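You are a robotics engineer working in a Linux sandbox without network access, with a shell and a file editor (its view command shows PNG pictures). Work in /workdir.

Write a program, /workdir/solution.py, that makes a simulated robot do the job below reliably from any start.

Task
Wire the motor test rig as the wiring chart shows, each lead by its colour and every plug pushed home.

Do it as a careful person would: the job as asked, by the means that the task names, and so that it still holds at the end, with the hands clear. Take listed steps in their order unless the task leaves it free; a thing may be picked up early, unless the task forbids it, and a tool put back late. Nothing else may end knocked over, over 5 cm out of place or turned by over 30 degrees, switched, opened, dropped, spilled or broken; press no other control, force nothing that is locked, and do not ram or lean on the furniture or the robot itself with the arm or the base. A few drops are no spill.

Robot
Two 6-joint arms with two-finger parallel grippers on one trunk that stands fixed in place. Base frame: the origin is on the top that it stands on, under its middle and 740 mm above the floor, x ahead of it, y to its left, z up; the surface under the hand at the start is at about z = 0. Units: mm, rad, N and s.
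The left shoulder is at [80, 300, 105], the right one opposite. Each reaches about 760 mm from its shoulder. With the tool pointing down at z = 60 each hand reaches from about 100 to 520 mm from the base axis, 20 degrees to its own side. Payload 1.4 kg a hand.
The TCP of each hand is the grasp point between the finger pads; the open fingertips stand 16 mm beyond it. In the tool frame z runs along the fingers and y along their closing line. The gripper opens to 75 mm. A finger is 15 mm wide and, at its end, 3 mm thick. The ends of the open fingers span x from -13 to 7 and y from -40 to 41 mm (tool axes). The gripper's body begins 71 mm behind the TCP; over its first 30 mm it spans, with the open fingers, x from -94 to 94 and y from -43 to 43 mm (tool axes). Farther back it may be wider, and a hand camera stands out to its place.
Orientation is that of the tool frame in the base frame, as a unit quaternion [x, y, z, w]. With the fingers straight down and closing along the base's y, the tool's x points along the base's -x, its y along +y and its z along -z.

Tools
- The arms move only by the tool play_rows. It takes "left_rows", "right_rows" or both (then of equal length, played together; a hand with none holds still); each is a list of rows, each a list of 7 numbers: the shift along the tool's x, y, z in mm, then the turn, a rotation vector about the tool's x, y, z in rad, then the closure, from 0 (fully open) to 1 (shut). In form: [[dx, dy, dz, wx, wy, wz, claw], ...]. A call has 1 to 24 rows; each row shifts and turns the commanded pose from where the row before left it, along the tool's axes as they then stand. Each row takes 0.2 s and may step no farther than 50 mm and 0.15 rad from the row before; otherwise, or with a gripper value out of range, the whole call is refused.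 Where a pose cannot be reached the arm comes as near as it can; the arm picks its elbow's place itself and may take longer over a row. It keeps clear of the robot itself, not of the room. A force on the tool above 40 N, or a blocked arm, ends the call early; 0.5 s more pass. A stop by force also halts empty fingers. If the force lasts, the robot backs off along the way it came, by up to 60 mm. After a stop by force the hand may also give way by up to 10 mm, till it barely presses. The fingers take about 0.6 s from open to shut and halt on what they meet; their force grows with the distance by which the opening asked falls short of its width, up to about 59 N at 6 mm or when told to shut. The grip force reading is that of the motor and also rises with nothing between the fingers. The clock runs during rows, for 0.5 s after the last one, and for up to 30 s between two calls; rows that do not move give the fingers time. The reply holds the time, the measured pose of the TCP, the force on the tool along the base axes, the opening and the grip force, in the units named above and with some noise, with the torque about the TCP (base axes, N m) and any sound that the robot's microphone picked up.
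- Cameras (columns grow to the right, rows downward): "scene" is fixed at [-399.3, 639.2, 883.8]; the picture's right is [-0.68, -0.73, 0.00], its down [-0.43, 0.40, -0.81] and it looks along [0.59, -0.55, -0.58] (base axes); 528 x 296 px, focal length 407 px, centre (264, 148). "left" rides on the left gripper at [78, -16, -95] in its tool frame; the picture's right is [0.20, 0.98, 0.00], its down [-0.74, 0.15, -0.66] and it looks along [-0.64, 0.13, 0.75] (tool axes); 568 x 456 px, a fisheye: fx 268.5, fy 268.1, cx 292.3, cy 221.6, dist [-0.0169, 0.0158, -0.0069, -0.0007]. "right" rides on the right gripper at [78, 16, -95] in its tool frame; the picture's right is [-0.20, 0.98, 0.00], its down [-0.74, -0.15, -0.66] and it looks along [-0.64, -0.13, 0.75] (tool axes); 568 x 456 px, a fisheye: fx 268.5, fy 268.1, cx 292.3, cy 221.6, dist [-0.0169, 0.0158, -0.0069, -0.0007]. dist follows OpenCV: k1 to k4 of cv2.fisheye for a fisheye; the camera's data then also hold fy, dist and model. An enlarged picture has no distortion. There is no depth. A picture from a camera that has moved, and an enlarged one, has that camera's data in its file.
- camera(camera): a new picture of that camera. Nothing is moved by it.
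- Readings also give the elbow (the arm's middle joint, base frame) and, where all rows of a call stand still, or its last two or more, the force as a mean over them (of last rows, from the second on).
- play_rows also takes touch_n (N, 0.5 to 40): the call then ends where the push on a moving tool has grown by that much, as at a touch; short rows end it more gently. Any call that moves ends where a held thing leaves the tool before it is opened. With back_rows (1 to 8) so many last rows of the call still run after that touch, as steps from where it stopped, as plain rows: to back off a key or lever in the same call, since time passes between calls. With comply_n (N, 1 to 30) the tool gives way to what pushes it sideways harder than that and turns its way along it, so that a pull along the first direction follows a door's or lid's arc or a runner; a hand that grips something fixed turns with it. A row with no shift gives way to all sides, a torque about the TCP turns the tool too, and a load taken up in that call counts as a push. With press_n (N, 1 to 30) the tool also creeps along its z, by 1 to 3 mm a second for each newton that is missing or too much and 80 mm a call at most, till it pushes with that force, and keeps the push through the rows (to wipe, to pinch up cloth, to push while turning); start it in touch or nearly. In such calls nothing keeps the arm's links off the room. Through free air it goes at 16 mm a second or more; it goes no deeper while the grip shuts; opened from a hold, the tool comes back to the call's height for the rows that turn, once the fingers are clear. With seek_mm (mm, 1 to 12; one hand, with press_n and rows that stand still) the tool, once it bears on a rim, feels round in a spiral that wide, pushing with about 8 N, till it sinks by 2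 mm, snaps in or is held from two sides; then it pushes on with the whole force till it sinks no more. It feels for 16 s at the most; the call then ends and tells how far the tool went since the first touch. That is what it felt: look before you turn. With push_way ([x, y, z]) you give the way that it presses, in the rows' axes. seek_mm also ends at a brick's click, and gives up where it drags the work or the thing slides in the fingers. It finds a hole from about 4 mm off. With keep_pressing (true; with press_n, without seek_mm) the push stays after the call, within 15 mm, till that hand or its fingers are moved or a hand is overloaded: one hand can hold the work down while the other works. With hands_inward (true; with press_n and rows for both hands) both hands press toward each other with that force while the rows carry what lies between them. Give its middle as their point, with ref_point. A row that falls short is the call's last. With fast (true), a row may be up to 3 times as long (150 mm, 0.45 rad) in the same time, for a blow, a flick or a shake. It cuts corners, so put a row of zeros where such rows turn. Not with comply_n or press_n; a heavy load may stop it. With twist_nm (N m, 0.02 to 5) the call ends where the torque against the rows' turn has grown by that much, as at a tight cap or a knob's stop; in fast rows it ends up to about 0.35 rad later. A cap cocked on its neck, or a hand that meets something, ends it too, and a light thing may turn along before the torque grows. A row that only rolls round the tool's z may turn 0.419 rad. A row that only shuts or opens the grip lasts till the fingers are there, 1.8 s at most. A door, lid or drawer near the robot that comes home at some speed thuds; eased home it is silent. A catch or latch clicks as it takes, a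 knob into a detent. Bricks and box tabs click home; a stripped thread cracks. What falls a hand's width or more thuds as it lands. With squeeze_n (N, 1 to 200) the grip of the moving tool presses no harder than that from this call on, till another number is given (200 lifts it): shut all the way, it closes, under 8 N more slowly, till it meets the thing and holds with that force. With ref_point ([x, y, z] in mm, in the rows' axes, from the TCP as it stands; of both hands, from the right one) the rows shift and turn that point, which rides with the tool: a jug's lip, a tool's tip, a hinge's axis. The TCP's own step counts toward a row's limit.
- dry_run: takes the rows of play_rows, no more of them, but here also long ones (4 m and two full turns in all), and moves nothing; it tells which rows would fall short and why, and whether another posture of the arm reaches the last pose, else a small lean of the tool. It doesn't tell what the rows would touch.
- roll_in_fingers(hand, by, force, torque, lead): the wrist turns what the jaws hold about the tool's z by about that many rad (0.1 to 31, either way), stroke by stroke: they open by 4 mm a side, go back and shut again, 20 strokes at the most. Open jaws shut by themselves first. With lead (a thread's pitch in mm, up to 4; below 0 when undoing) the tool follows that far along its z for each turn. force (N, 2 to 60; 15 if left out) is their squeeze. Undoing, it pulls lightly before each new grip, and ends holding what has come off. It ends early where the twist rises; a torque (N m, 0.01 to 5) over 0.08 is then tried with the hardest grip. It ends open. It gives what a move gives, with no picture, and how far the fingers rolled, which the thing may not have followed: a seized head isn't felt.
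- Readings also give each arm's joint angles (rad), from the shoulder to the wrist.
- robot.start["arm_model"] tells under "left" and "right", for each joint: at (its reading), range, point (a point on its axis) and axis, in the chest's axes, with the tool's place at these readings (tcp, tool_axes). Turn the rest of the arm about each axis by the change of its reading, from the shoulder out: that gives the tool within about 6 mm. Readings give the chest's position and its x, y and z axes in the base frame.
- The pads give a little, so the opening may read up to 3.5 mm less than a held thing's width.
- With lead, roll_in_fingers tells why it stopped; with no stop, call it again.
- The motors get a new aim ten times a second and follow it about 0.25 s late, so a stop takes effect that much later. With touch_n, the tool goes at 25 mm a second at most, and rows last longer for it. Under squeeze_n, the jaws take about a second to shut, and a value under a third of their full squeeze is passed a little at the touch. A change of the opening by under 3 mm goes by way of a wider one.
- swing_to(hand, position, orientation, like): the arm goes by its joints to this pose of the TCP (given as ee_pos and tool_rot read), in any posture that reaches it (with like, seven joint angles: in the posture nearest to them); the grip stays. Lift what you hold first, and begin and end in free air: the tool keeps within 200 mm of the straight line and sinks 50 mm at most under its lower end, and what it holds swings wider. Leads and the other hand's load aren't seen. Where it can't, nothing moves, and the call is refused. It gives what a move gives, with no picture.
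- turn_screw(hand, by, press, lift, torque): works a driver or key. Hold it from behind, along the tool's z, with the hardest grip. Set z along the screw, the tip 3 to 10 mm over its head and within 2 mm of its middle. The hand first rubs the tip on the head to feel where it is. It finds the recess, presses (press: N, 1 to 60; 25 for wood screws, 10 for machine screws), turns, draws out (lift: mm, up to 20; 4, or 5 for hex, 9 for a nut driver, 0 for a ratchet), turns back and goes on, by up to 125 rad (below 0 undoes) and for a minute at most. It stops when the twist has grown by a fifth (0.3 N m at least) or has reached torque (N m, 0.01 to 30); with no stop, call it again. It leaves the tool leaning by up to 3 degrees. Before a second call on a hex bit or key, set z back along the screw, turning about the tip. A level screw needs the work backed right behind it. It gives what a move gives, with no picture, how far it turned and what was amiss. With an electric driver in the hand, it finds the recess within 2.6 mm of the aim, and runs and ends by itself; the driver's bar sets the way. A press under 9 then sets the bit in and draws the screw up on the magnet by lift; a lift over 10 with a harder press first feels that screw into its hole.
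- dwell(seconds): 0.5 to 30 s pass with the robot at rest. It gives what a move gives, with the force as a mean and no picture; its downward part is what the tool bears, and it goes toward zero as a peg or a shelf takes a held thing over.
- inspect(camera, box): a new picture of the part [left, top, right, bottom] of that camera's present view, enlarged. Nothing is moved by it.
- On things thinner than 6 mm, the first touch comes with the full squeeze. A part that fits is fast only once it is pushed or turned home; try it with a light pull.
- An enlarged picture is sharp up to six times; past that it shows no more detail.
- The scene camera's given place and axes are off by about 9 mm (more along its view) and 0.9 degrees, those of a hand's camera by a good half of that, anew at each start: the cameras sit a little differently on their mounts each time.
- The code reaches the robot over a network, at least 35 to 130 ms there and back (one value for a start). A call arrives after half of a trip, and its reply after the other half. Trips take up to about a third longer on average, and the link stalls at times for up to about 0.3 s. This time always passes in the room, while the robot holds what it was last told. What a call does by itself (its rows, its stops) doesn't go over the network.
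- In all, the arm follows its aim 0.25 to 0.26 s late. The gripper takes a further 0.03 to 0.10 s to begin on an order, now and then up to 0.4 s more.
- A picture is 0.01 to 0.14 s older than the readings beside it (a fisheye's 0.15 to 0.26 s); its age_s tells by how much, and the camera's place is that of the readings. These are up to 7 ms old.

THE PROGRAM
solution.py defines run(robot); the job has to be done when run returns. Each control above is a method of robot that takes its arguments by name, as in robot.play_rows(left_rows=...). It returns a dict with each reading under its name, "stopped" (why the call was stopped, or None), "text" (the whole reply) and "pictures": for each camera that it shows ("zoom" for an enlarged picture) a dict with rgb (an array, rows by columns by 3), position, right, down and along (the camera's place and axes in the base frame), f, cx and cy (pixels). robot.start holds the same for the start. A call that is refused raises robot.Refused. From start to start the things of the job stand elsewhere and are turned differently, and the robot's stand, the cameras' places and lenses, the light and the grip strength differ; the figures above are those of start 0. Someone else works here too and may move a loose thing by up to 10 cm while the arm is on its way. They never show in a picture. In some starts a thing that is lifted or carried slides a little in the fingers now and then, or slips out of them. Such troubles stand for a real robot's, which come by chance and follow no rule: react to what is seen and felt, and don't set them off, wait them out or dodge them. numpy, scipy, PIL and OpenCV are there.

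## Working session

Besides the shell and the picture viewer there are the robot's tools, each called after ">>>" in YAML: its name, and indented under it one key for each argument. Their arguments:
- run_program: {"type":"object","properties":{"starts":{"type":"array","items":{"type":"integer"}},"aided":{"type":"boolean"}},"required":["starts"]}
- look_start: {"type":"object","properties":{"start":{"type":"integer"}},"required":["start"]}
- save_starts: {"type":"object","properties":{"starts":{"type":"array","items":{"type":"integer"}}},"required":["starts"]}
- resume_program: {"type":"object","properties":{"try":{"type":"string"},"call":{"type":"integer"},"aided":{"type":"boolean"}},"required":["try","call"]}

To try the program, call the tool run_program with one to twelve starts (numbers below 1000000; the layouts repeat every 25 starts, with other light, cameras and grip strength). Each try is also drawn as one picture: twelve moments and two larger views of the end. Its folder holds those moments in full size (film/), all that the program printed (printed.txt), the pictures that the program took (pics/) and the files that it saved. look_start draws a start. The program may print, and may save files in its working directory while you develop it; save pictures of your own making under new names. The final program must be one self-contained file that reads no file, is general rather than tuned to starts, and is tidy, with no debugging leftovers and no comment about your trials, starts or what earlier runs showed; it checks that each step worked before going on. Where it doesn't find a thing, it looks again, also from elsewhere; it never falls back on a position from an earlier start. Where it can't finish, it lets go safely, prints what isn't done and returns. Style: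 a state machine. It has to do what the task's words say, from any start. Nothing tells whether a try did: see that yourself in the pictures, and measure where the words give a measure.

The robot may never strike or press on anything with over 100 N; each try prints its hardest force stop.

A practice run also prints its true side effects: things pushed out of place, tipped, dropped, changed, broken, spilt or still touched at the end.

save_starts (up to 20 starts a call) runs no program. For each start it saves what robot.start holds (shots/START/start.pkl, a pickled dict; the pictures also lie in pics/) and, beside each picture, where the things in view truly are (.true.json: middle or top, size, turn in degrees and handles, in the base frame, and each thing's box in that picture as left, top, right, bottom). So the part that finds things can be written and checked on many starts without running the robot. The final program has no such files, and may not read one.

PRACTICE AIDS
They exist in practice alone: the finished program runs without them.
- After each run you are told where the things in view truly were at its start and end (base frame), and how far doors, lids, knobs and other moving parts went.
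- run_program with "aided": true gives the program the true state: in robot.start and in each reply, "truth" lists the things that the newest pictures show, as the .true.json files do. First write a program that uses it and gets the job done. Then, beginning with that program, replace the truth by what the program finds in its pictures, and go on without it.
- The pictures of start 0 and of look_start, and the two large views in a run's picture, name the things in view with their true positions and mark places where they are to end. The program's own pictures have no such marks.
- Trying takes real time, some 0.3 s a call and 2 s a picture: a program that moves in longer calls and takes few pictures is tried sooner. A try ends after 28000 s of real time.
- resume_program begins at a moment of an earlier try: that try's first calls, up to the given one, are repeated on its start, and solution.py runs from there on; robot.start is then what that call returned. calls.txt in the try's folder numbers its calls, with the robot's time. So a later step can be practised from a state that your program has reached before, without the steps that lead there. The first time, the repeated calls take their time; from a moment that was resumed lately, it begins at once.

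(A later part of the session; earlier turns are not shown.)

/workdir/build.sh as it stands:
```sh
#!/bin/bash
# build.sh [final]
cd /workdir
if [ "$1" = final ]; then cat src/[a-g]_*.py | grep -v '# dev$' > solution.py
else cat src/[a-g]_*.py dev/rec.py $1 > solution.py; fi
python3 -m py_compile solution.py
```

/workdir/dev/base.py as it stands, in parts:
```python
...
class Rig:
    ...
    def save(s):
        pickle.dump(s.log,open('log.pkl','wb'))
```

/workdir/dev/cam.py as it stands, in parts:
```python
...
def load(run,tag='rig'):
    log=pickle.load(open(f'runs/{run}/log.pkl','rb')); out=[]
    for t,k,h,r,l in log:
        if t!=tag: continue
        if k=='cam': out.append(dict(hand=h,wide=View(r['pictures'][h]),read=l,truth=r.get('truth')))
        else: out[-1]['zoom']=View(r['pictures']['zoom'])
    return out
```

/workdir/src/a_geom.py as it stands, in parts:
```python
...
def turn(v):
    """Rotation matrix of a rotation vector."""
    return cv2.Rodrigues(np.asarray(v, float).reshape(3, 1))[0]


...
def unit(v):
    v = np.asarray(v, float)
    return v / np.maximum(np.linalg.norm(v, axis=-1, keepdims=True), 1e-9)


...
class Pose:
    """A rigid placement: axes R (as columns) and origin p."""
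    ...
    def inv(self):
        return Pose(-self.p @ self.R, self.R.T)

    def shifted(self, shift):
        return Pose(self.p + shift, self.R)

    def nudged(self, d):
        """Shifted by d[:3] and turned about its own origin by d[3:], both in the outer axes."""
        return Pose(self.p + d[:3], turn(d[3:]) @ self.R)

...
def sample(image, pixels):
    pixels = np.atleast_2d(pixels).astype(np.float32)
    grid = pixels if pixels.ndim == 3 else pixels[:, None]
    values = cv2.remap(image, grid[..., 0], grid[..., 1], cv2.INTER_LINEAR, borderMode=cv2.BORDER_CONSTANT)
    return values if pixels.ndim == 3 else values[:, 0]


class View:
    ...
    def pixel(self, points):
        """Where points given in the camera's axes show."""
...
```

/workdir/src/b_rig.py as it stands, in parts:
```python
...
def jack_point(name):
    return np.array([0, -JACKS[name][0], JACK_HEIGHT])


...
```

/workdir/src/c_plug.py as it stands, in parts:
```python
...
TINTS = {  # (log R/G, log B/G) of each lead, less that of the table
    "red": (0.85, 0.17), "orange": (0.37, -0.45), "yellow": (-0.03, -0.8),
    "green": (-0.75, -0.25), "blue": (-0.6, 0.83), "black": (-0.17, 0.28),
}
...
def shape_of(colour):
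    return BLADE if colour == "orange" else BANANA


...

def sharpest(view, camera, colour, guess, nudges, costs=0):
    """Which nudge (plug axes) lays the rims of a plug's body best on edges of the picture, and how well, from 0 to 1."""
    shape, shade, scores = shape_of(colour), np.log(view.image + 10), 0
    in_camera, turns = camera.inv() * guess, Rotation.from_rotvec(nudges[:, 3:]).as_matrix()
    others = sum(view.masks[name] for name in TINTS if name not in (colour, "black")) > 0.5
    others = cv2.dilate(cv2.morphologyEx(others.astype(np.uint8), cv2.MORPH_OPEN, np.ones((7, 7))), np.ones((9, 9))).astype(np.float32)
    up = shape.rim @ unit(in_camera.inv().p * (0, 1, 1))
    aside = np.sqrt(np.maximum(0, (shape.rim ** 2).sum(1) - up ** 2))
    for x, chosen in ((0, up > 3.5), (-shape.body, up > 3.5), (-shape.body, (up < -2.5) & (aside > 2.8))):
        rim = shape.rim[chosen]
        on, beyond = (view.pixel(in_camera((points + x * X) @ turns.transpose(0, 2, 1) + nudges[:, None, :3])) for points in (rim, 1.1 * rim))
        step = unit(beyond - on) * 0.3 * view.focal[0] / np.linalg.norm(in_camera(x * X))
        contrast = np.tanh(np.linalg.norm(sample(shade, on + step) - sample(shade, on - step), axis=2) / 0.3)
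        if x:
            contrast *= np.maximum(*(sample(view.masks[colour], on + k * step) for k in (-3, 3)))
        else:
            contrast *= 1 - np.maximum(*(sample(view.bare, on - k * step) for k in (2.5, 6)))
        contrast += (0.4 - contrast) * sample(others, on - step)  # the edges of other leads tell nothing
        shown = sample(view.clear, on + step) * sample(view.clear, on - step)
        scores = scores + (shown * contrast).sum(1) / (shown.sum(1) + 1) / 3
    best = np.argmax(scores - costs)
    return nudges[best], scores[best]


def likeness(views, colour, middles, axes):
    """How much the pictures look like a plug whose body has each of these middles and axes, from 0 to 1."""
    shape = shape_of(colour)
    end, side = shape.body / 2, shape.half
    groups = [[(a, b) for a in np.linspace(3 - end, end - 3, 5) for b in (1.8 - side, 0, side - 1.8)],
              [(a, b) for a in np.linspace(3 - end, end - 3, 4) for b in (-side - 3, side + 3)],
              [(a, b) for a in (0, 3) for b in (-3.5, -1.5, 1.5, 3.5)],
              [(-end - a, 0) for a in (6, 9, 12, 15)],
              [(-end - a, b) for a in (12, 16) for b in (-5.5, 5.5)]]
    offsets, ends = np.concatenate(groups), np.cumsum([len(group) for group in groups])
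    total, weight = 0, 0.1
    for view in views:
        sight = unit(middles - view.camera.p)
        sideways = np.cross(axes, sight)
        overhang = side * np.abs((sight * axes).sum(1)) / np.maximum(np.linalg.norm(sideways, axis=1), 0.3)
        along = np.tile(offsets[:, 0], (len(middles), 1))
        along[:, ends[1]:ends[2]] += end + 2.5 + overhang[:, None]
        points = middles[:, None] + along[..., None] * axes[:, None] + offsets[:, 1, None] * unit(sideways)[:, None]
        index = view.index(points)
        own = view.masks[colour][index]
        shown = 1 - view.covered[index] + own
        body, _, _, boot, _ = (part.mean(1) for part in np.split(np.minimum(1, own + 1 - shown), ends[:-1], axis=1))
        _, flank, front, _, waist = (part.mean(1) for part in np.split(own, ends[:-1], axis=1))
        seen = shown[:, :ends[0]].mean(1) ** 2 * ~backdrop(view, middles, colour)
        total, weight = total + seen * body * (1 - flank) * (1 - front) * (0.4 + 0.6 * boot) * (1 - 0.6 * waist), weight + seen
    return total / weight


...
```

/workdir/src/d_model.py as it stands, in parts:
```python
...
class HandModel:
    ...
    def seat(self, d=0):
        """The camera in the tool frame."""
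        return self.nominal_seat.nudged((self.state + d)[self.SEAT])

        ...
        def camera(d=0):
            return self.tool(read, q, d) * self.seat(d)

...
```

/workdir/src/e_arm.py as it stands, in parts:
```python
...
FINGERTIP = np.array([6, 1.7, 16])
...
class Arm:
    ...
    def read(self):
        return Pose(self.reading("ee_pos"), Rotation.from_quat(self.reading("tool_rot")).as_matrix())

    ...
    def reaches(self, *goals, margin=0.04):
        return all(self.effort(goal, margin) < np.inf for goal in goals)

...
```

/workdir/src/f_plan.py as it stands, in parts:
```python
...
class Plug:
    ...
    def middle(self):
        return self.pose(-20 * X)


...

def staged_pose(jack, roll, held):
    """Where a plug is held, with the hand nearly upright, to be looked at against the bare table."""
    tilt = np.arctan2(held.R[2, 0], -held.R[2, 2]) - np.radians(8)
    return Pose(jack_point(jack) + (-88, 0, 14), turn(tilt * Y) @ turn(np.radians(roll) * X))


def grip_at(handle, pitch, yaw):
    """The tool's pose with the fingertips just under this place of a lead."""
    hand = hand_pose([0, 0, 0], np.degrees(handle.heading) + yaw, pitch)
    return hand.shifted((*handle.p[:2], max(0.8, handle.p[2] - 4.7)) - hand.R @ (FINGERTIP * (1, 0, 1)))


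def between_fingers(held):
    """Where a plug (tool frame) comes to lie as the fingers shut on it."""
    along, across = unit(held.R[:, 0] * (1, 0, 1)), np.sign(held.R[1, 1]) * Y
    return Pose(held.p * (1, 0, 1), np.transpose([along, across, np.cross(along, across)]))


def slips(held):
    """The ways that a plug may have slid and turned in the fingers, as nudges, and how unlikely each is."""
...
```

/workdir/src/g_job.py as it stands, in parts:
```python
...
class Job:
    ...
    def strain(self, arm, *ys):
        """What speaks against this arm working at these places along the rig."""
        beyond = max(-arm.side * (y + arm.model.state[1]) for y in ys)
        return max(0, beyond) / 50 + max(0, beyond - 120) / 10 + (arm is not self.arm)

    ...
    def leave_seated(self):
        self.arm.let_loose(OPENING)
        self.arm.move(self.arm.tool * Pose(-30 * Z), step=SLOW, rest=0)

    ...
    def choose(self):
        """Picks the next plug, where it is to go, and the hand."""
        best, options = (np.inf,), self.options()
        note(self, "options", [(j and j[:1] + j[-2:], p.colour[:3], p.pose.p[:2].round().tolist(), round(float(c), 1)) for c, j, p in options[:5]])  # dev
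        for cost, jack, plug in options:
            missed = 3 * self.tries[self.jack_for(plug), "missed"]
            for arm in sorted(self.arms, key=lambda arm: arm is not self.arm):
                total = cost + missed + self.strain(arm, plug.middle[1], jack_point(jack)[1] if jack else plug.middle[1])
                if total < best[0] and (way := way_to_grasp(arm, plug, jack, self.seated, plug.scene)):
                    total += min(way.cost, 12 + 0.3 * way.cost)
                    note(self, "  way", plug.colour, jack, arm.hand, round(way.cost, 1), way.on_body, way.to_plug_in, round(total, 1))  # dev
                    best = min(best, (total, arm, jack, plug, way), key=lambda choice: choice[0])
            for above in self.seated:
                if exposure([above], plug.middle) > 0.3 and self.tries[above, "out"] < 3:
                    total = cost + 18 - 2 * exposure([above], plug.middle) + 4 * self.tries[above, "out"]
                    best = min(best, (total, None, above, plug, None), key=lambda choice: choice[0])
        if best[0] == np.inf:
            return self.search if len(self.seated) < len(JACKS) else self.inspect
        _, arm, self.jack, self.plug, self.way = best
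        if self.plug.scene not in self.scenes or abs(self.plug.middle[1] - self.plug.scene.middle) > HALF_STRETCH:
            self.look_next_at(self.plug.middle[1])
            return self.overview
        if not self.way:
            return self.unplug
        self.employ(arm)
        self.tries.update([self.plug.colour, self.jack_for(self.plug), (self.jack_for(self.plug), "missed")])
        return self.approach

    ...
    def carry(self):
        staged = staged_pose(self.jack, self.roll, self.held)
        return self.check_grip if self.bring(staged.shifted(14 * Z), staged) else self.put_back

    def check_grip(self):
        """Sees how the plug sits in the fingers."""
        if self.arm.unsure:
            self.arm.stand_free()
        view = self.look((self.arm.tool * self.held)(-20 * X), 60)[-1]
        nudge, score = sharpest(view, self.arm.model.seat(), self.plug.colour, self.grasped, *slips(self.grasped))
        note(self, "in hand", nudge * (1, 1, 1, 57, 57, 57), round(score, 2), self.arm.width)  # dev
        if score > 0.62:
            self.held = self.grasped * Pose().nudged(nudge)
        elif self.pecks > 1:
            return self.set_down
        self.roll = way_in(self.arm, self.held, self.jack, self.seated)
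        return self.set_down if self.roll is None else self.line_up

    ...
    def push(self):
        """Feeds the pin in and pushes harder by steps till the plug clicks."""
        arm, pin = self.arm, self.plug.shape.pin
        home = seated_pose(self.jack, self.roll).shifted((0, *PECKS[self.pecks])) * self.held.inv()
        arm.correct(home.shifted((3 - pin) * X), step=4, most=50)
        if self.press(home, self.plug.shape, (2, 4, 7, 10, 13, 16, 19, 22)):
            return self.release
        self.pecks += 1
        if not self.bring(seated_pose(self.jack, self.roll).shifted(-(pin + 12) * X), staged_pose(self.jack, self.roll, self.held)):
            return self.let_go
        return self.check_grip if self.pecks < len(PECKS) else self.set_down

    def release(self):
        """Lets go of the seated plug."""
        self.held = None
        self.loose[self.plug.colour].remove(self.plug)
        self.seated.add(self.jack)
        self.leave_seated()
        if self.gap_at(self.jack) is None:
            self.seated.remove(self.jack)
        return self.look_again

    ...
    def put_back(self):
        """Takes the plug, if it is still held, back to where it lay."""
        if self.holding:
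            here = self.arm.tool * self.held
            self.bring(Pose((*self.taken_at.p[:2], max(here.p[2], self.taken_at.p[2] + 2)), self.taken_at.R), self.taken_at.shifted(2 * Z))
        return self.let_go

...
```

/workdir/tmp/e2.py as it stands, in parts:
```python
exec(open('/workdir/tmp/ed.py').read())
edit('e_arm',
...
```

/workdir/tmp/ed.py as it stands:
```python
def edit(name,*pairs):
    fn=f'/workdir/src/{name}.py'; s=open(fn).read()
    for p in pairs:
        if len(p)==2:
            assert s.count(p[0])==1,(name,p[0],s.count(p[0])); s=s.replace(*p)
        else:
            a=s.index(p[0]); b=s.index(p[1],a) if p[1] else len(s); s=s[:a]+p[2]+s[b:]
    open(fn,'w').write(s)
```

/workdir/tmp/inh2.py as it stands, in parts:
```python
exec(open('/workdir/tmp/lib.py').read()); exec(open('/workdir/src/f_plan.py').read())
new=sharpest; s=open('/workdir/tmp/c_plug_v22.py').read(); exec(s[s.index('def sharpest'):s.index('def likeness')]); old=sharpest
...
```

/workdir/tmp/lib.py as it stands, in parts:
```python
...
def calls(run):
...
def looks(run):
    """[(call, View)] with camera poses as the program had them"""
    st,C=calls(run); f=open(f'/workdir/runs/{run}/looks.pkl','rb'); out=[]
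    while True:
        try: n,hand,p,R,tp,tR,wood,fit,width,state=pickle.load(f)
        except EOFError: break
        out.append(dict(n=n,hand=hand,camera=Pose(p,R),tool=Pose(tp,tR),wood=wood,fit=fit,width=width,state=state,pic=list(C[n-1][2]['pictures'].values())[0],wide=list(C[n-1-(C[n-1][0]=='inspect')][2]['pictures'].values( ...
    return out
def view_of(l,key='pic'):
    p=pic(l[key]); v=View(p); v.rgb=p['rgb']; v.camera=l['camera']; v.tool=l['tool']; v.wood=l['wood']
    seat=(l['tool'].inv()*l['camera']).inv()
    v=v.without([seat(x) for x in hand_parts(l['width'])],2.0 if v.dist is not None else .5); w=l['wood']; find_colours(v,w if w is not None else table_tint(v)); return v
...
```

View /workdir/tmp/a.png

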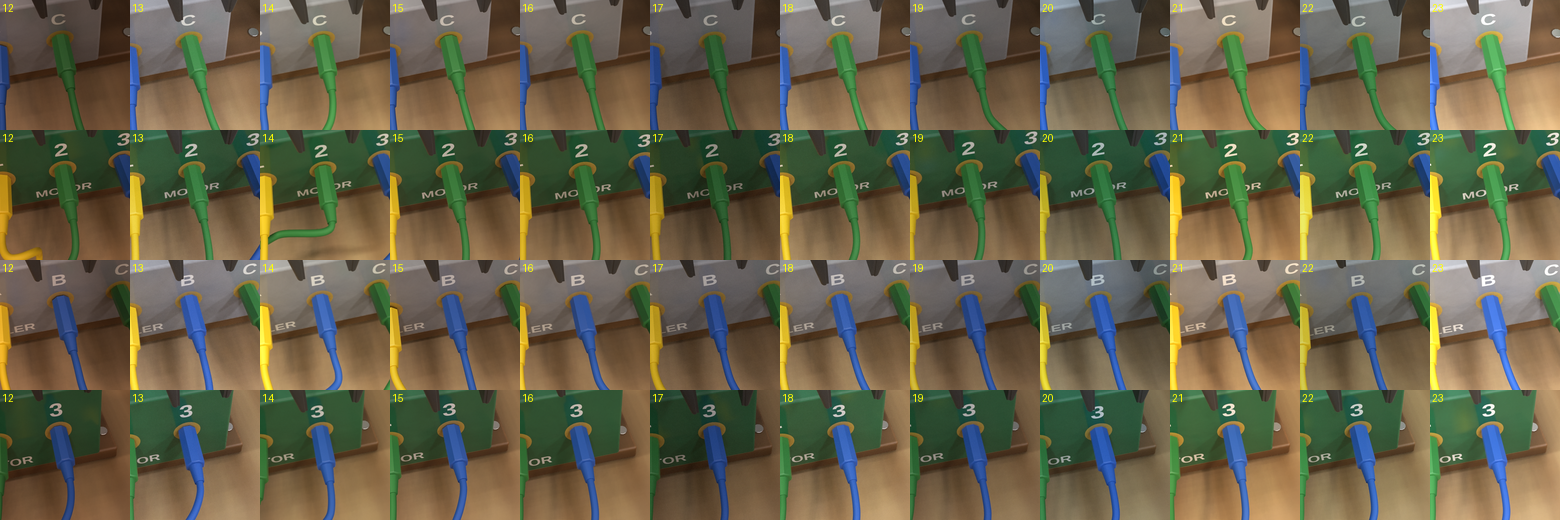

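```bash
cd /workdir; awk '$1>=299 && $1<=385' runs/018_start12/notes.txt | grep -E "in hand|miss|pushed|shut|low" | cut -c1-150; grep -h "in hand" runs/018_start*/notes.txt | sed 's/.*in hand//' | awk '{s=$(NF-1); if (s<0.66) print}' ; python3 dev/att.py 018_start17 018_start15 018_start23 018_start19 | grep -vE "^    " | cut -c1-150
```

```text
299 411s r seen yellow [(0.83, array([ -28., -625.,    6.]), -3, 0), (0.75, array([ -35., -680.,    9.]), 4, 5), (0.28, array([ -81., -607.,   45.]), 
299 411s r   way yellow controller A right 7.0 True True 22.1 
309 429s r low [ 2.21 -0.93  0.11] 0.49 20 123 err [ 0.32  2.93 -4.01] 
311 432s r shut err [-0.43 -0.03 -0.02] 10.7 
315 438s r in hand [ 5.87  0.   -5.14  0.   11.97  0.  ] 0.9 10.7 
318 441s r miss [ 7.89 -0.81 -1.1 ] [ 0.07 -0.62 -0.23] 
319 443s r miss [-1.07  0.54 -0.05] [-0.3   0.26 -0.06] 
328 455s r pushed [-4.25  0.19 -1.75  0.19  1.59  0.4 ] [-26.5, -5.3, -2.9] False 
332 462s r in hand [ 5.87  0.   -5.14  0.   11.97  0.  ] 0.9 10.7 
335 465s r miss [ 3.93 -0.01 -2.63] [-0.26  0.21 -0.42] 
338 467s r miss [ 1.06 -1.33  0.32] [-0.03 -0.09 -0.06] 
339 468s r miss [0.39 0.16 0.73] [ 0.07  0.03 -0.  ] 
348 480s r pushed [-4.24  1.7  -2.06  0.11  1.04  0.62] [-23.6, 0.0, -1.7] False 
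352 487s r in hand [ 5.87  0.   -5.14  0.   11.97  0.  ] 0.9 10.7 
355 490s r miss [ 4.13  2.57 -1.69] [ 0.11 -0.05 -0.07] 
358 492s r miss [0.   1.05 0.84] [ 0.29 -0.14 -0.13] 
359 493s r miss [-0.21 -0.85 -0.15] [-0.13  0.1  -0.34] 
360 494s r miss [-0.28 -1.26 -0.62] [-0.12 -0.01  0.17] 
361 495s r miss [ 1.02 -0.24  1.46] [ 0.04 -0.15  0.12] 
371 508s r pushed [-4.02  1.13 -4.61  0.01  1.67  0.57] [-21.2, 1.8, -1.9] False 
375 515s r in hand [3.   0.   0.75 0.   0.   0.  ] 0.9 10.7 
378 518s r miss [ 5.03  2.64 -3.96] [ 0.01  0.04 -0.28] 
381 520s r miss [ 0.38 -1.89  0.52] [ 0.06 -0.06  0.18] 
382 521s r miss [ 0.09 -0.21  0.82] [0.06 0.19 0.18] 
383 522s r miss [0.18 0.07 0.05] [-0.24 -0.08 -0.29] 
 [-2.83  0.   -1.73  0.    5.98  0.  ] 0.63 9.6 
 [0. 0. 0. 0. 0. 0.] 0.55 9.9 
 [-0.04  0.    0.15 -0.   -1.   -0.  ] 0.62 9.8 
 [ 2.98  0.   -0.61 -0.   -1.   -0.  ] 0.6 9.8 
 [0.  0.  0.5 0.  0.  0. ] 0.6 9.8 
 [-0.01  0.    0.81 -0.   -1.   -0.  ] 0.6 9.8 
 [-3.15  0.   -0.06 -0.   -2.   -0.  ] 0.6 9.9 
== 018_start17
  53 r yel N    (-34,-673,6) h-16 s-1 0.9 w1*@-20  W9.8 set_down ->(-105,-640) let_go  
  77 r blu m3   (-18,-392,6) h2 s0 0.9 w0@-20  W9.8 push release gap-0.8 0.0 
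 115 r blu cB   (-50,-356,6) h41 s0 0.9 w0@-20  W9.8 push release gap-0.8 0.0 
 154 r ora N    (-31,-260,6) h24 s0 0.9 w0*@-19  W10.8 set_down ->(-105,-290) let_go  
 184 r yel cA   (-22,-616,6) h-20 s0 0.9 w1@-20 out14 W9.8 push release gap-0.7 0.0 
 228 r yel m1   (-75,-681,6) h-71 s0 0.9 w0@-20  W9.8 push release gap-0.7 0.0 
 265 r gre m2   (-124,-509,6) h-25 s0 0.9 w0@-20  W9.8 push release gap-0.6 0.0 
 315 l bla c-   (-85,-31,6) h-24 s-1 0.9 w0@-20  W9.8 push release gap-0.8 0.0 
 356 l red c+   (-136,-190,8) h-23 s-1 0.9 w0@-20  W9.8 push release gap-0.7 0.0 
 394 l red s+   (-107,-125,6) h20 s0 0.9 w0@-20  W9.9 push release gap-0.8 0.0 
 436 l bla s-   (-90,-56,6) h49 s0 0.9 w0@-20  W9.8 push release gap-0.8 0.0 
 480 r ora cIN  (-94,-298,6) h-17 s1 0.8 w0@-19  W10.9 push push release gap-0.8 0.0 
 538 l ora tOUT (-28,-178,6) h-1 s0 0.9 w1@-19  W10.8 push release gap-0.8 0.0 
 578 r gre cC   (-95,-431,6) h46 s-1 0.9 w0@-20 out10 W9.8 push release gap-0.6 0.0 
== 018_start15
  47 r blu m3   (-41,-421,6) h-11 s0 0.9 w0@-20  W9.8 push release gap-0.7 0.0 
  88 r blu cB   (-52,-378,6) h43 s0 0.9 w0@-20  W9.8 push release gap-0.7 0.0 
 136 l red c+   (-96,-172,6) h7 s-1 0.9 w0@-20  W9.8 push release gap-0.7 0.0 
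 180 l red s+   (-105,-107,6) h38 s0 0.9 w0@-20  W9.9 push release gap-0.8 0.0 
 219 l ora tOUT (-50,-240,8) h-23 s-4 0.9 w0@-18  W10.8 push release gap-0.8 0.0 
 260 l ora cIN  (-69,-297,6) h-52 s0 0.9 w1@-19  W10.9 push release gap-0.9 0.0 
 299 l bla c-   (-94,-78,6) h-19 s0 0.7 w8*@-9  W9.8 set_down ->(-80,-310) let_go  
 327 r bla c-   (-72,-323,6) h-35 s-1 0.8 w1@-20  W9.9 push release gap-0.7 0.0 
 401 l bla s-   (-30,29,5) h59 s0 0.8 w9@-20  W9.9 push release gap-0.8 0.0 
 440 l red s+   (-32,-192,6) h-36 s-14 0.9 w0@-19 out10 W9.8 nofit push release gap-0.7 0.0 
 480 r yel cA   (-93,-588,6) h-8 s0 0.8 w4@-17  W9.9 nofit push release gap-0.7 0.0 
 523 r yel m1   (-107,-646,6) h-66 s-1 0.9 w0@-20  W9.9 push release gap-0.7 0.0 
 563 r gre cC   (-120,-476,6) h10 s-1 0.9 w8@-20 out40 W9.9 push release gap-0.6 0.0 
 606 r gre m2   (-85,-548,6) h-38 s-1 0.9 w2@-20 out35 W9.8 push release gap-0.5 0.0 
== 018_start23
  47 r yel cA   (-70,-575,6) h27 s-1 0.9 w0@-20  W9.9 push release gap-0.6 0.0 
  88 r blu N    (-22,-341,6) h-2 s0 0.9 w0*@-20  W9.9 set_down ->(-130,-580) let_go  
 119 r ora N    (-107,-364,7) h-14 s-4 0.9 w0*@-18  W10.9 set_down ->(-130,-300) let_go  
 146 l red c+   (-154,-203,6) h-9 s-1 0.9 w0@-20  W9.9 push release gap-0.7 0.0 
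 190 l red s+   (-141,-130,6) h32 s-1 0.9 w0@-20  W9.9 push release gap-0.7 0.0 
 230 l ora tOUT (-85,-252,8) h-13 s-2 0.9 w2@-19 out28 W10.9 push release gap-0.8 2.0 
 274 l ora cIN  (-87,-297,6) h-57 s0 0.9 w1@-19 out28 W10.9 push release gap-0.8 0.0 
 316 r blu cB   (-50,-286,6) h43 s-1 0.9 w0@-20  W9.9 push release gap-0.7 0.0 
 357 r blu m3   (-132,-589,6) h-26 s-1 0.9 w1@-20  W9.9 push release gap-0.8 0.0 
 398 r yel m1   (-52,-620,6) h-53 s-1 0.9 w3@-20  W9.9 push release gap-0.6 0.0 
 439 r gre m2   (-15,-535,6) h6 s0 0.9 w4@-20  W9.9 push release gap-0.6 0.0 
 480 l bla c-   (-114,-65,6) h-12 s-1 0.9 w2@-20 out36 W9.9 push release gap-0.8 0.0 
 525 l bla s-   (-107,-5,6) h65 s0 0.8 w0@-20  W9.9 push release gap-0.8 0.0 
 577 r gre cC   (-11,-478,6) h-19 s0 0.9 w2@-20 out38 W9.9 push release gap-0.6 0.0 
== 018_start19
  53 r red c+   (-141,-196,6) h-3 s-1 0.9 w0@-20  W9.9 push release gap-0.7 0.0 
 105 r gre m2   (-130,-486,6) h-28 s-1 0.9 w2@-20  W9.9 push release gap-0.6 0.0 
 144 r blu m3   (-71,-379,6) h19 s-1 0.9 w0@-20  W9.9 push release gap-0.8 0.0 
 182 r blu cB   (-110,-368,6) h72 s0 0.9 w2@-20  W9.9 push release gap-0.7 0.0 
 220 r yel cA   (-53,-577,6) h-11 s-1 0.9 w0@-20  W9.9 push release gap-0.7 0.0 
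 270 l red s+   (-135,-134,6) h19 s-1 0.9 w3@-20  W9.9 push release gap-0.7 0.0 
 313 r bla c-   (-60,-137,6) h-9 s0 0.8 w0@-20  W9.9 push release gap-0.7 0.0 
 360 l bla s-   (-10,-46,6) h30 s0 0.9 w2@-20  W9.9 push release gap-0.7 0.0 
 402 r ora N    (-88,-291,6) h-4 s0 0.8 w0*@-19  W10.8 set_down ->(-130,-320) let_go  
 426 r ora tOUT (-97,-236,6) h1 s0 0.8 w2@-19 out31 W10.8 push release gap-0.7 0.0 
 466 r gre cC   (-153,-439,7) h106 s-4 0.9 w12*@-12  W9.9 set_down ->(-80,-340) let_go  
 525 r gre cC   (-98,-354,6) h54 s-9 0.9 w0@-19  W9.9 push release gap-0.5 0.0 
 565 l ora cIN  (-138,-296,6) h-76 s-1 0.9 w2@-19  W10.8 push release gap-0.9 0.0 
 612 r blu m3   (-40,-713,6) h-45 s-1 0.9 w0@-20  W9.9 push release gap-0.7 0.0 
 653 r yel m1   (-40,-664,6) h-57 s-1 0.9 w22cable*@-61 out48 W1.9 set_down ->(-55,-530) let_go  
 678 r yel m1   (-12,-561,6) h4 s-17 0.9 w4@-18 out37 W9.9 nofit push release gap-0.7 0.0 
```

```bash
cd /workdir; awk '$1>=480 && $1<=525' runs/018_start17/notes.txt | grep -E "in hand|miss|push |pushed|shut|low" | cut -c1-150; python3 dev/sheet.py 018_start12 309 315 318 352 375 381 -c 6 -w 260 -k zoom -o tmp/a.png;  python3 - <<'E'
exec(open('/workdir/tmp/lib.py').read())
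st,C=calls('018_start12')
for i in (309,312,315,319,322,325,328,332,352,361,365,368,371,375,383):
    t=C[i-1][2].get('truth') or []
    print(i,C[i-1][2]['right_ee_pos'],[(x['centre'],x['yaw'],x['tilt']) for x in t if x['name']=='orange plug'])
E
```

```text
490 684s r low [2.25 0.31 0.09] 0.93 53 179 err [ 2.9   0.85 -2.98] 
492 688s r shut err [1.08 0.06 0.15] 10.9 
496 692s r in hand [ 5.28  0.   -9.47  0.   18.95  0.  ] 0.89 10.9 
499 696s r miss [ 4.38 -0.7  -1.15] [-0.33 -0.29 -0.12] 
500 697s r miss [ 1.37 -0.12  0.39] [-0.18  0.22 -0.19] 
500 697s r STATE push orange controller IN 
501 699s r push 2 short 3.8 [ 3.78  0.74  0.93 -0.02  0.07  0.02] [-2.5, -2.4, -0.2] False 
502 700s r push 4 short -2.7 [-2.74 -0.52 -2.43 -0.27  1.1   0.52] [2.4, 5.8, -0.2] False 
503 702s r push 7 short -3.9 [-3.93  0.08 -2.4  -0.01  1.1   0.77] [-4.3, -0.7, 0.3] False 
504 703s r push 10 short -4.5 [-4.54  0.19 -2.6   0.14  1.35  0.72] [-8.4, -4.2, -0.6] False 
505 704s r push 13 short -5.2 [-5.24  0.49 -3.18  0.19  1.46  0.87] [-11.1, -2.7, -0.4] False 
506 706s r push 16 short -5.7 [-5.73  0.8  -3.38  0.03  1.87  0.91] [-11.2, 2.2, 0.2] False 
507 707s r push 19 short -6.7 [-6.74  1.37 -3.68  0.14  2.02  0.96] [-14.9, 2.4, -0.4] False 
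508 709s r push 22 short -7.3 [-7.34  1.3  -4.49  0.04  2.12  1.16] [-17.6, 1.3, 0.6] False 
509 710s r pushed [-8.16  1.59 -4.79  0.19  2.38  1.11] [-20.8, 2.8, 1.1] False 
513 717s r in hand [ 3.    0.   -0.25  0.    0.    0.  ] 0.9 10.9 
516 720s r miss [ 4.71 -0.06 -0.6 ] [ 0.23 -0.05  0.15] 
516 720s r STATE push orange controller IN 
517 722s r push 2 short 4.9 [ 4.89 -0.5   0.35  0.11  0.19 -0.25] [-0.8, -2.0, -0.2] False 
518 723s r push 4 short 1.9 [ 1.88 -0.28  0.46 -0.03  0.44 -0.17] [-0.8, 3.8, 0.3] False 
519 725s r push 7 short 0.4 [ 0.39  0.02  0.18  0.    0.19 -0.28] [-4.9, 0.1, 0.3] False 
520 726s r push 10 short -1.5 [-1.5   0.43  0.41  0.08  0.55 -0.14] [-7.3, -0.8, 2.1] False 
521 728s r push 13 short -3.5 [-3.5   0.86  0.11  0.18  1.02 -0.11] [-9.6, 1.9, 0.4] False 
522 730s r push 16 short -6.9 [-6.92  0.49 -0.48  0.13  1.75  0.46] [-14.7, -4.1, -4.3] True 
523 731s r pushed [-8.02  0.88 -0.46  0.34  2.11  0.52] [-14.7, 1.3, -0.8] True Traceback (most recent call last):
  File "<stdin>", line 5, in <module>
KeyError: 'right_ee_pos'
```

View /workdir/tmp/a.png

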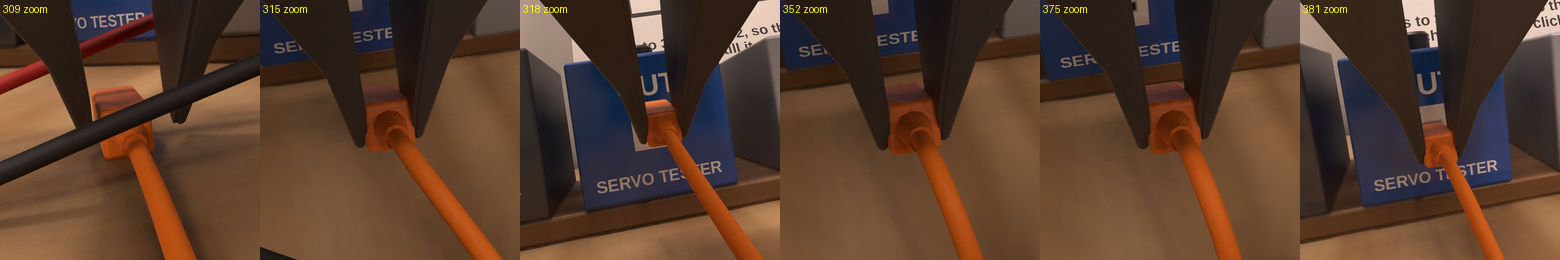

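```bash
cd /workdir; cat > tmp/inh3.py <<'E'
# collects in-hand cases
exec(open('/workdir/tmp/lib.py').read()); exec(open('/workdir/src/f_plan.py').read())
import re,glob
out=[]
for r in sorted(glob.glob('runs/017_start*')+glob.glob('runs/018_start*')):
    run=r[5:]; L={l['n']:l for l in looks(run)}; cur=None
    for line in open(r+'/notes.txt'):
        w=line.split()
        if len(w)<5 or not w[0].isdigit(): continue
        num=[float(x) for x in re.findall(r'-?\d+\.?\d*(?:e-?\d+)?',' '.join(w[4:]).split('STOP')[0])]
        if w[3:5]==['STATE','approach']: c=w[5]; k=0
        if w[3]=='hover': head,slope=num[3:5]
        if w[3]=='way': tip=np.array(num[-3:])
        if w[3]=='low': low=L[int(w[0])]['tool']
        if w[3]=='shut': err=np.array(num[:3])
        if w[3]=='in':
            l=L[int(w[0])]; R=turn(np.radians(head)*Z)@turn(-np.radians(slope)*Y); e=R.T@err
            h=between_fingers(Pose(R=low.R.T@R)); held=Pose((FINGERTIP*(1,0,1)-h.R@(tip-e*(1,0,1)))*(1,0,1),h.R)
            cur=dict(run=run,n=int(w[0]),c=c,k=k,was=[num[i] for i in (0,2,4,6)],held=(held.p,held.R),ok=None); k+=1; out.append(cur)
        if w[3]=='pushed' and cur and cur['ok'] is None: cur['ok']='True' in line
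pickle.dump(out,open('tmp/inh3.pkl','wb')); print(len(out))
E
python3 tmp/inh3.py
cat > tmp/e3.py <<'E'
exec(open('/workdir/tmp/ed.py').read())
edit('c_plug',('def sharpest(','def likeness(','''def sharpest(view, camera, colour, guess, nudges, costs, in_hand=False):
    """Which nudge (plug axes) lays the rims of a plug's body best on edges of the picture, and how well, from 0 to 1."""
    shape, shade, scores = shape_of(colour), np.log(view.image + 10), 0
    in_camera, turns = camera.inv() * guess, Rotation.from_rotvec(nudges[:, 3:]).as_matrix()
    others = (sum(view.masks[name] for name in TINTS if name not in (colour, "black")) > 0.5).astype(np.uint8)
    others = cv2.dilate(cv2.morphologyEx(others, cv2.MORPH_OPEN, np.ones((7, 7))), np.ones((9, 9))).astype(np.float32)
    up = shape.rim @ unit(in_camera.inv().p * (0, 1, 1))
    aside = np.sqrt(np.maximum(0, (shape.rim ** 2).sum(1) - up ** 2))
    for x, chosen in ((0, up > 3.5), (-shape.body, up > 3.5), (-shape.body, (up < -2.5) & (aside > 2.8))):
        rim = shape.rim[chosen]
        on, beyond = (view.pixel(in_camera((points + x * X) @ turns.transpose(0, 2, 1) + nudges[:, None, :3])) for points in (rim, 1.1 * rim))
        step = unit(beyond - on) * 0.3 * view.focal[0] / np.linalg.norm(in_camera(x * X))
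        contrast = np.tanh(np.linalg.norm(sample(shade, on + step) - sample(shade, on - step), axis=2) / 0.3)
        if x:
            contrast *= np.maximum(*(sample(view.masks[colour], on + k * step) for k in (-3, 3)))
            contrast += in_hand * (0.4 - contrast) * sample(others, on - step)  # the edges of other leads tell nothing
        else:
            contrast *= 1 - np.maximum(*(sample(view.bare, on - k * step) for k in (2.5, 6)))
            contrast *= 1 - in_hand * 0.7 * sample(view.masks[colour], on + 3 * step)
        shown = sample(view.clear, on + step) * sample(view.clear, on - step)
        scores = scores + (shown * contrast).sum(1) / (shown.sum(1) + 1) / 3
    best = np.argmax(scores - costs)
    return nudges[best], scores[best]


'''))
edit('g_job',('*slips(self.grasped))','*slips(self.grasped), in_hand=True)'))
E
python3 tmp/e3.py
cat > tmp/inh4.py <<'E'
exec(open('/workdir/tmp/lib.py').read()); exec(open('/workdir/src/f_plan.py').read())
cases=[c for c in pickle.load(open('tmp/inh3.pkl','rb')) if c['run'].startswith(sys.argv[1])]; run=None; D=[]
for c in cases:
    if c['run']!=run: run=c['run']; L={l['n']:l for l in looks(run)}
    l=L[c['n']]; v=view_of(l); held=Pose(*c['held']); seat=l['tool'].inv()*l['camera']
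    b,sb=sharpest(v,seat,c['c'],held,*slips(held),in_hand=True); f=np.round([b[0],b[2],b[4]*57],1); D.append(sb)
    if abs(f[2])>3.5 or abs(c['was'][2])>3.5 or sb<0.63 or c['ok'] is False: print(run[2:].replace('_start',':'),c['n'],c['c'],c['k'],c['ok'],'run',c['was'],'new',f,round(sb,2))
print(len(D),np.percentile(D,[5,10,50]))
E
(python3 tmp/inh4.py 017 > tmp/g1.txt 2>&1 &  python3 tmp/inh4.py 018 > tmp/g2.txt 2>&1; wait); cat tmp/g1.txt tmp/g2.txt | head -70
```

```text
315
7:0 437 yellow 0 False run [-1.01, -9.51, 22.94, 0.79] new [0.  0.5 0. ] 0.61
7:0 457 yellow 1 False run [-2.96, 0.23, -2.99, 0.31] new [-0.1  1.7 -4. ] 0.8
7:0 475 yellow 2 None run [0.02, -1.42, -1.0, 0.35] new [ -0.5   3.6 -11. ] 0.77
7:0 584 green 0 False run [1.93, -10.34, 21.95, 0.79] new [0.  0.8 0. ] 0.64
7:0 605 green 1 False run [-0.0, -0.07, -1.0, 0.27] new [-0.1  1.9 -4. ] 0.77
7:0 626 green 2 None run [-0.0, -0.93, 1.0, 0.29] new [-0.2  2.4 -6. ] 0.74
7:0 828 green 0 True run [-2.95, -1.59, 4.99, 0.63] new [-3. -2.  6.] 0.63
7:1 389 orange 0 True run [2.67, 2.16, -7.98, 0.87] new [ 2.7  1.6 -7. ] 0.87
7:11 273 orange 0 True run [0.04, 0.19, 3.99, 0.89] new [0.  0.2 4. ] 0.89
7:4 492 red 0 True run [-0.02, 0.88, -1.0, 0.7] new [-0.   0.6 -1. ] 0.62
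7:5 231 orange 0 True run [2.9, 0.83, -2.99, 0.86] new [ 2.8  1.2 -4. ] 0.87
7:6 461 orange 0 True run [2.88, 0.57, -2.99, 0.8] new [ 2.8  0.9 -4. ] 0.82
7:7 178 orange 0 None run [-3.64, 11.77, -27.93, 0.75] new [ -3.6  11.8 -27.9] 0.72
7:7 206 orange 0 True run [3.16, -1.95, 5.98, 0.88] new [ 3.2 -1.9  6. ] 0.88
7:8 305 black 0 True run [-2.95, 0.89, 2.99, 0.82] new [0.1 0.  4. ] 0.8
7:8 531 green 0 True run [-0.05, 1.01, -2.0, 0.54] new [0. 1. 0.] 0.52
7:8 576 red 0 False run [-0.26, 3.93, -5.98, 0.6] new [-0.3  4.3 -7. ] 0.58
7:8 602 red 1 True run [2.67, 3.29, -6.98, 0.79] new [ 2.6  3.7 -8. ] 0.77
7:8 723 orange 0 False run [3.03, -3.66, 7.98, 0.84] new [ 3.  -3.8  9. ] 0.85
7:8 736 orange 1 False run [0.0, 0.25, 0.0, 0.38] new [3. 0. 0.] 0.85
7:8 778 orange 0 True run [0.0, 0.0, 0.0, 0.33] new [ 3.   1.4 -1. ] 0.35
7:9 520 green 0 True run [0.0, 0.0, 0.0, 0.63] new [-3.   1.4 -1. ] 0.59
161 [0.68 0.74 0.85]
8:12 315 orange 0 False run [5.87, -5.14, 11.97, 0.9] new [ 5.9 -5.1 12. ] 0.9
8:12 332 orange 1 False run [5.87, -5.14, 11.97, 0.9] new [ 5.9 -5.1 12. ] 0.9
8:12 352 orange 2 False run [5.87, -5.14, 11.97, 0.9] new [ 5.9 -5.1 12. ] 0.9
8:12 865 blue 0 True run [-2.83, -1.73, 5.98, 0.63] new [0.  0.5 0. ] 0.64
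8:13 376 yellow 0 True run [0.0, 0.0, 0.0, 0.55] new [0. 0. 0.] 0.55
8:14 433 red 0 True run [2.98, -0.61, -1.0, 0.6] new [ 3.  -0.6 -1. ] 0.6
8:15 456 red 0 True run [0.0, 0.5, 0.0, 0.6] new [0.  0.5 0. ] 0.61
8:15 496 yellow 0 True run [-0.01, 0.81, -1.0, 0.6] new [-0.   0.8 -1. ] 0.6
8:17 496 orange 0 False run [5.28, -9.47, 18.95, 0.89] new [0.  0.2 2. ] 0.79
8:19 694 yellow 0 True run [-3.15, -0.06, -2.0, 0.6] new [-3.2 -0.  -2. ] 0.6
8:21 668 black 0 True run [0.08, -0.07, 3.99, 0.84] new [ 0.1 -0.1  4. ] 0.85
8:22 542 green 0 True run [5.87, 0.57, -2.99, 0.81] new [ 5.8  0.7 -4. ] 0.82
154 [0.68 0.72 0.84]
```

```bash
cd /workdir; cat > tmp/inh5.py <<'E'
exec(open('/workdir/tmp/lib.py').read()); exec(open('/workdir/src/f_plan.py').read())
cases={(c['run'],c['n']):c for c in pickle.load(open('tmp/inh3.pkl','rb'))}; ims=[]
for key in [('018_start12',315),('018_start12',375),('017_start8',723),('017_start8',778),('018_start17',496),('017_start7',178)]:
    c=cases[key]; l={l['n']:l for l in looks(key[0])}[key[1]]; v=view_of(l); held=Pose(*c['held']); seat=l['tool'].inv()*l['camera']
    b,sb=sharpest(v,seat,c['c'],held,*slips(held),in_hand=True); sh=shape_of(c['c'])
    im=np.clip(v.rgb*1.4,0,255).astype(np.uint8); im2=im.copy(); im2[v.masks[c['c']]>0.5]=(255,255,0); im2[v.bare>0.5]=(0,120,0); im2[v.clear<0.5]=0
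    for pose,col in((held*Pose().nudged(b),(0,255,255)),):
        for x,cc in ((0,(0,255,0)),(-sh.body,col)):
            for u in v.pixel((seat.inv()*pose)(sh.rim+x*X)): cv2.circle(im,tuple(int(round(t)) for t in u),1,cc,-1)
    u=v.pixel((seat.inv()*held)(-15*X)).astype(int); s=(slice(u[1]-128,u[1]+128),slice(u[0]-128,u[0]+128))
    ims.append(np.vstack([x[s][::-1,::-1] for x in (im,im2)])); print(key,np.round([b[0],b[2],b[4]*57],1),sb)
Image.fromarray(np.hstack(ims)).save('tmp/a.png')
E
python3 tmp/inh5.py
```

```text
('018_start12', 315) [ 5.9 -5.1 12. ] 0.89938176
('018_start12', 375) [3.  0.8 0. ] 0.9041274
('017_start8', 723) [ 3.  -3.8  9. ] 0.85397345
('017_start8', 778) [ 3.   1.4 -1. ] 0.34575617
('018_start17', 496) [0.  0.2 2. ] 0.7859016
('017_start7', 178) [ -3.6  11.8 -27.9] 0.7188382
```

View /workdir/tmp/a.png

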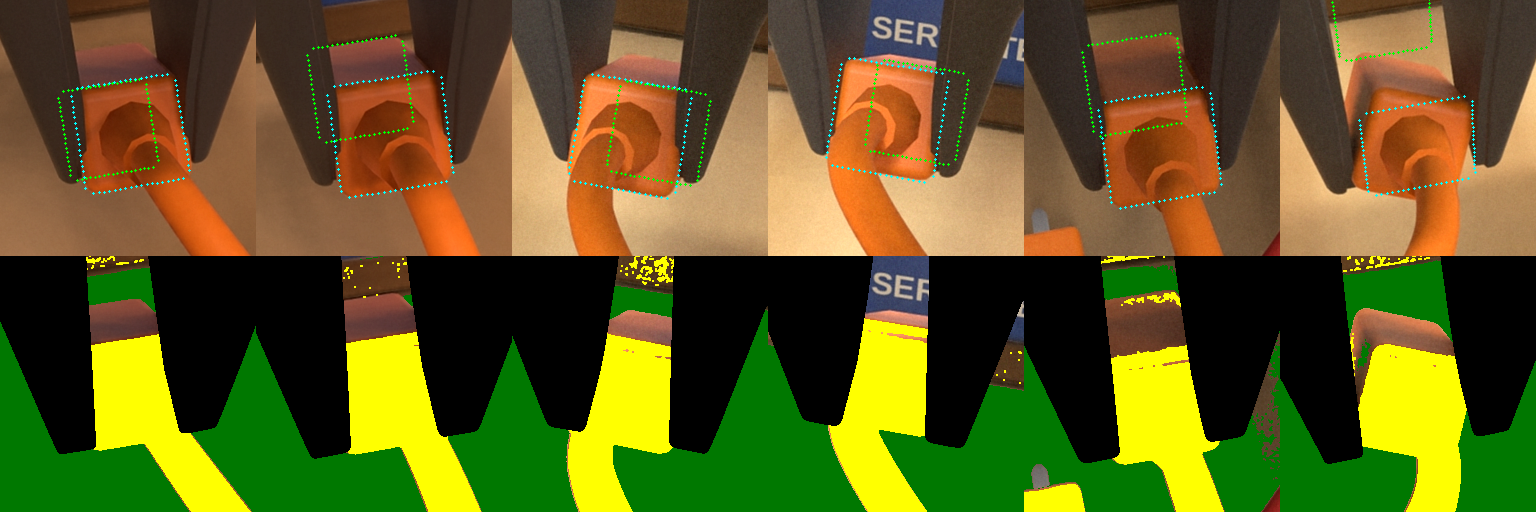

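```bash
cd /workdir; python3 - <<'E'
exec(open('/workdir/tmp/ed.py').read())
edit('c_plug',('''            contrast *= 1 - in_hand * 0.7 * sample(view.masks[colour], on + 3 * step)
''','''            contrast *= 1 - in_hand * 0.45 * (1 - sample(view.bare, on + 3 * step))  # the table shows beyond its front
'''))
E
(python3 tmp/inh4.py 017 > tmp/g1.txt 2>&1 &  python3 tmp/inh4.py 018 > tmp/g2.txt 2>&1; wait); cat tmp/g1.txt tmp/g2.txt | head -70
```

```text
7:0 437 yellow 0 False run [-1.01, -9.51, 22.94, 0.79] new [0.  0.5 0. ] 0.61
7:0 457 yellow 1 False run [-2.96, 0.23, -2.99, 0.31] new [-0.1  1.7 -4. ] 0.68
7:0 475 yellow 2 None run [0.02, -1.42, -1.0, 0.35] new [ -0.5   3.1 -10. ] 0.66
7:0 584 green 0 False run [1.93, -10.34, 21.95, 0.79] new [0.  0.8 0. ] 0.64
7:0 605 green 1 False run [-0.0, -0.07, -1.0, 0.27] new [-0.1  1.9 -4. ] 0.7
7:0 626 green 2 None run [-0.0, -0.93, 1.0, 0.29] new [-0.2  2.4 -6. ] 0.65
7:0 828 green 0 True run [-2.95, -1.59, 4.99, 0.63] new [-0.1 -4.2 10. ] 0.57
7:1 389 orange 0 True run [2.67, 2.16, -7.98, 0.87] new [ 2.7  1.6 -7. ] 0.87
7:11 273 orange 0 True run [0.04, 0.19, 3.99, 0.89] new [0.  0.2 4. ] 0.89
7:2 783 red 0 True run [-2.98, 0.88, 1.0, 0.85] new [-3.  -0.5  4. ] 0.74
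7:4 492 red 0 True run [-0.02, 0.88, -1.0, 0.7] new [-0.   0.6 -1. ] 0.59
7:5 231 orange 0 True run [2.9, 0.83, -2.99, 0.86] new [ 2.8  1.2 -4. ] 0.87
7:6 461 orange 0 True run [2.88, 0.57, -2.99, 0.8] new [ 2.8  0.9 -4. ] 0.82
7:7 178 orange 0 None run [-3.64, 11.77, -27.93, 0.75] new [ -3.4  11.5 -26.9] 0.6
7:7 206 orange 0 True run [3.16, -1.95, 5.98, 0.88] new [ 3.2 -1.9  6. ] 0.88
7:8 305 black 0 True run [-2.95, 0.89, 2.99, 0.82] new [0.1 0.  4. ] 0.8
7:8 531 green 0 True run [-0.05, 1.01, -2.0, 0.54] new [0. 1. 0.] 0.4
7:8 576 red 0 False run [-0.26, 3.93, -5.98, 0.6] new [-0.3  4.3 -7. ] 0.47
7:8 602 red 1 True run [2.67, 3.29, -6.98, 0.79] new [ 2.6  3.7 -8. ] 0.77
7:8 723 orange 0 False run [3.03, -3.66, 7.98, 0.84] new [ 3.  -0.4  1. ] 0.76
7:8 736 orange 1 False run [0.0, 0.25, 0.0, 0.38] new [0.  0.1 1. ] 0.71
7:8 778 orange 0 True run [0.0, 0.0, 0.0, 0.33] new [ 3.   1.4 -1. ] 0.35
7:9 520 green 0 True run [0.0, 0.0, 0.0, 0.63] new [-3.   1.4 -1. ] 0.59
161 [0.64 0.7  0.84]
8:12 315 orange 0 False run [5.87, -5.14, 11.97, 0.9] new [3.  0.8 0. ] 0.75
8:12 332 orange 1 False run [5.87, -5.14, 11.97, 0.9] new [3.  0.8 0. ] 0.75
8:12 352 orange 2 False run [5.87, -5.14, 11.97, 0.9] new [3.  0.8 0. ] 0.76
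8:12 865 blue 0 True run [-2.83, -1.73, 5.98, 0.63] new [0.  0.5 0. ] 0.64
8:13 376 yellow 0 True run [0.0, 0.0, 0.0, 0.55] new [0. 0. 0.] 0.55
8:14 255 yellow 0 True run [-0.04, 0.15, -1.0, 0.62] new [-0.   0.4 -1. ] 0.57
8:14 433 red 0 True run [2.98, -0.61, -1.0, 0.6] new [ 3.  -0.6 -1. ] 0.6
8:15 456 red 0 True run [0.0, 0.5, 0.0, 0.6] new [0.  0.5 0. ] 0.61
8:15 496 yellow 0 True run [-0.01, 0.81, -1.0, 0.6] new [-0.   0.8 -1. ] 0.58
8:17 496 orange 0 False run [5.28, -9.47, 18.95, 0.89] new [0.  0.2 2. ] 0.78
8:19 694 yellow 0 True run [-3.15, -0.06, -2.0, 0.6] new [-3.2 -0.  -2. ] 0.6
8:21 668 black 0 True run [0.08, -0.07, 3.99, 0.84] new [ 0.1 -0.1  4. ] 0.85
8:22 542 green 0 True run [5.87, 0.57, -2.99, 0.81] new [ 5.8  0.7 -4. ] 0.82
154 [0.67 0.71 0.83]
```

```bash
cd /workdir; python3 - <<'E'
exec(open('/workdir/tmp/ed.py').read())
edit('f_plan',('def staged_pose(','def grip_at(','''def staged_pose(arm, held, jack, roll):
    """Where a plug is held, with the hand as upright as the arm allows, to be looked at against the bare table."""
    for pitch, back in ((8, 90), (14, 102), (20, 115), (30, 60)):
        tilt = np.arctan2(held.R[2, 0], -held.R[2, 2]) - np.radians(pitch)
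        pose = Pose(jack_point(jack) + (-back, 0, 14), turn(tilt * Y) @ turn(np.radians(roll) * X))
        if arm.reaches(pose.shifted(14 * Z) * held.inv(), margin=0.1):
            break
    return pose


'''))
edit('g_job',
('''staged = staged_pose(self.jack, self.roll, self.held)''','''staged = staged_pose(self.arm, self.held, self.jack, self.roll)'''),
('''X), staged_pose(self.jack, self.roll, self.held)):''','''X), staged_pose(arm, self.held, self.jack, self.roll)):'''),
('''        if self.holding:
            here = self.arm.tool * self.held
''','''        self.tries[self.arm.hand, self.plug.colour] += 1
        if self.holding:
            here = self.arm.tool * self.held
'''),
('''                total = cost + missed + self.strain(arm, plug.middle[1], jack_point(jack)[1] if jack else plug.middle[1])
''','''                total = cost + missed + 3 * self.tries[arm.hand, plug.colour]
                total += self.strain(arm, plug.middle[1], jack_point(jack)[1] if jack else plug.middle[1])
'''),
('''        self.leave_seated()
        return self.inspect
''','''        self.leave_seated()
        self.checked = set()
        return self.inspect
'''))
E
./build.sh; sed -i 's/^\(.*\)print(.*seated.*$/&/' dev/att.py; grep -n "seated" dev/att.py
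```

```text
19:        if not cur and w[3]=='seated': print('       ',' '.join(w[4:]))
29:        if w[3]=='seated': num=num[-4:]; cur['res']=f"gap{-num[0]:.1f} {num[2]:.1f}"
```

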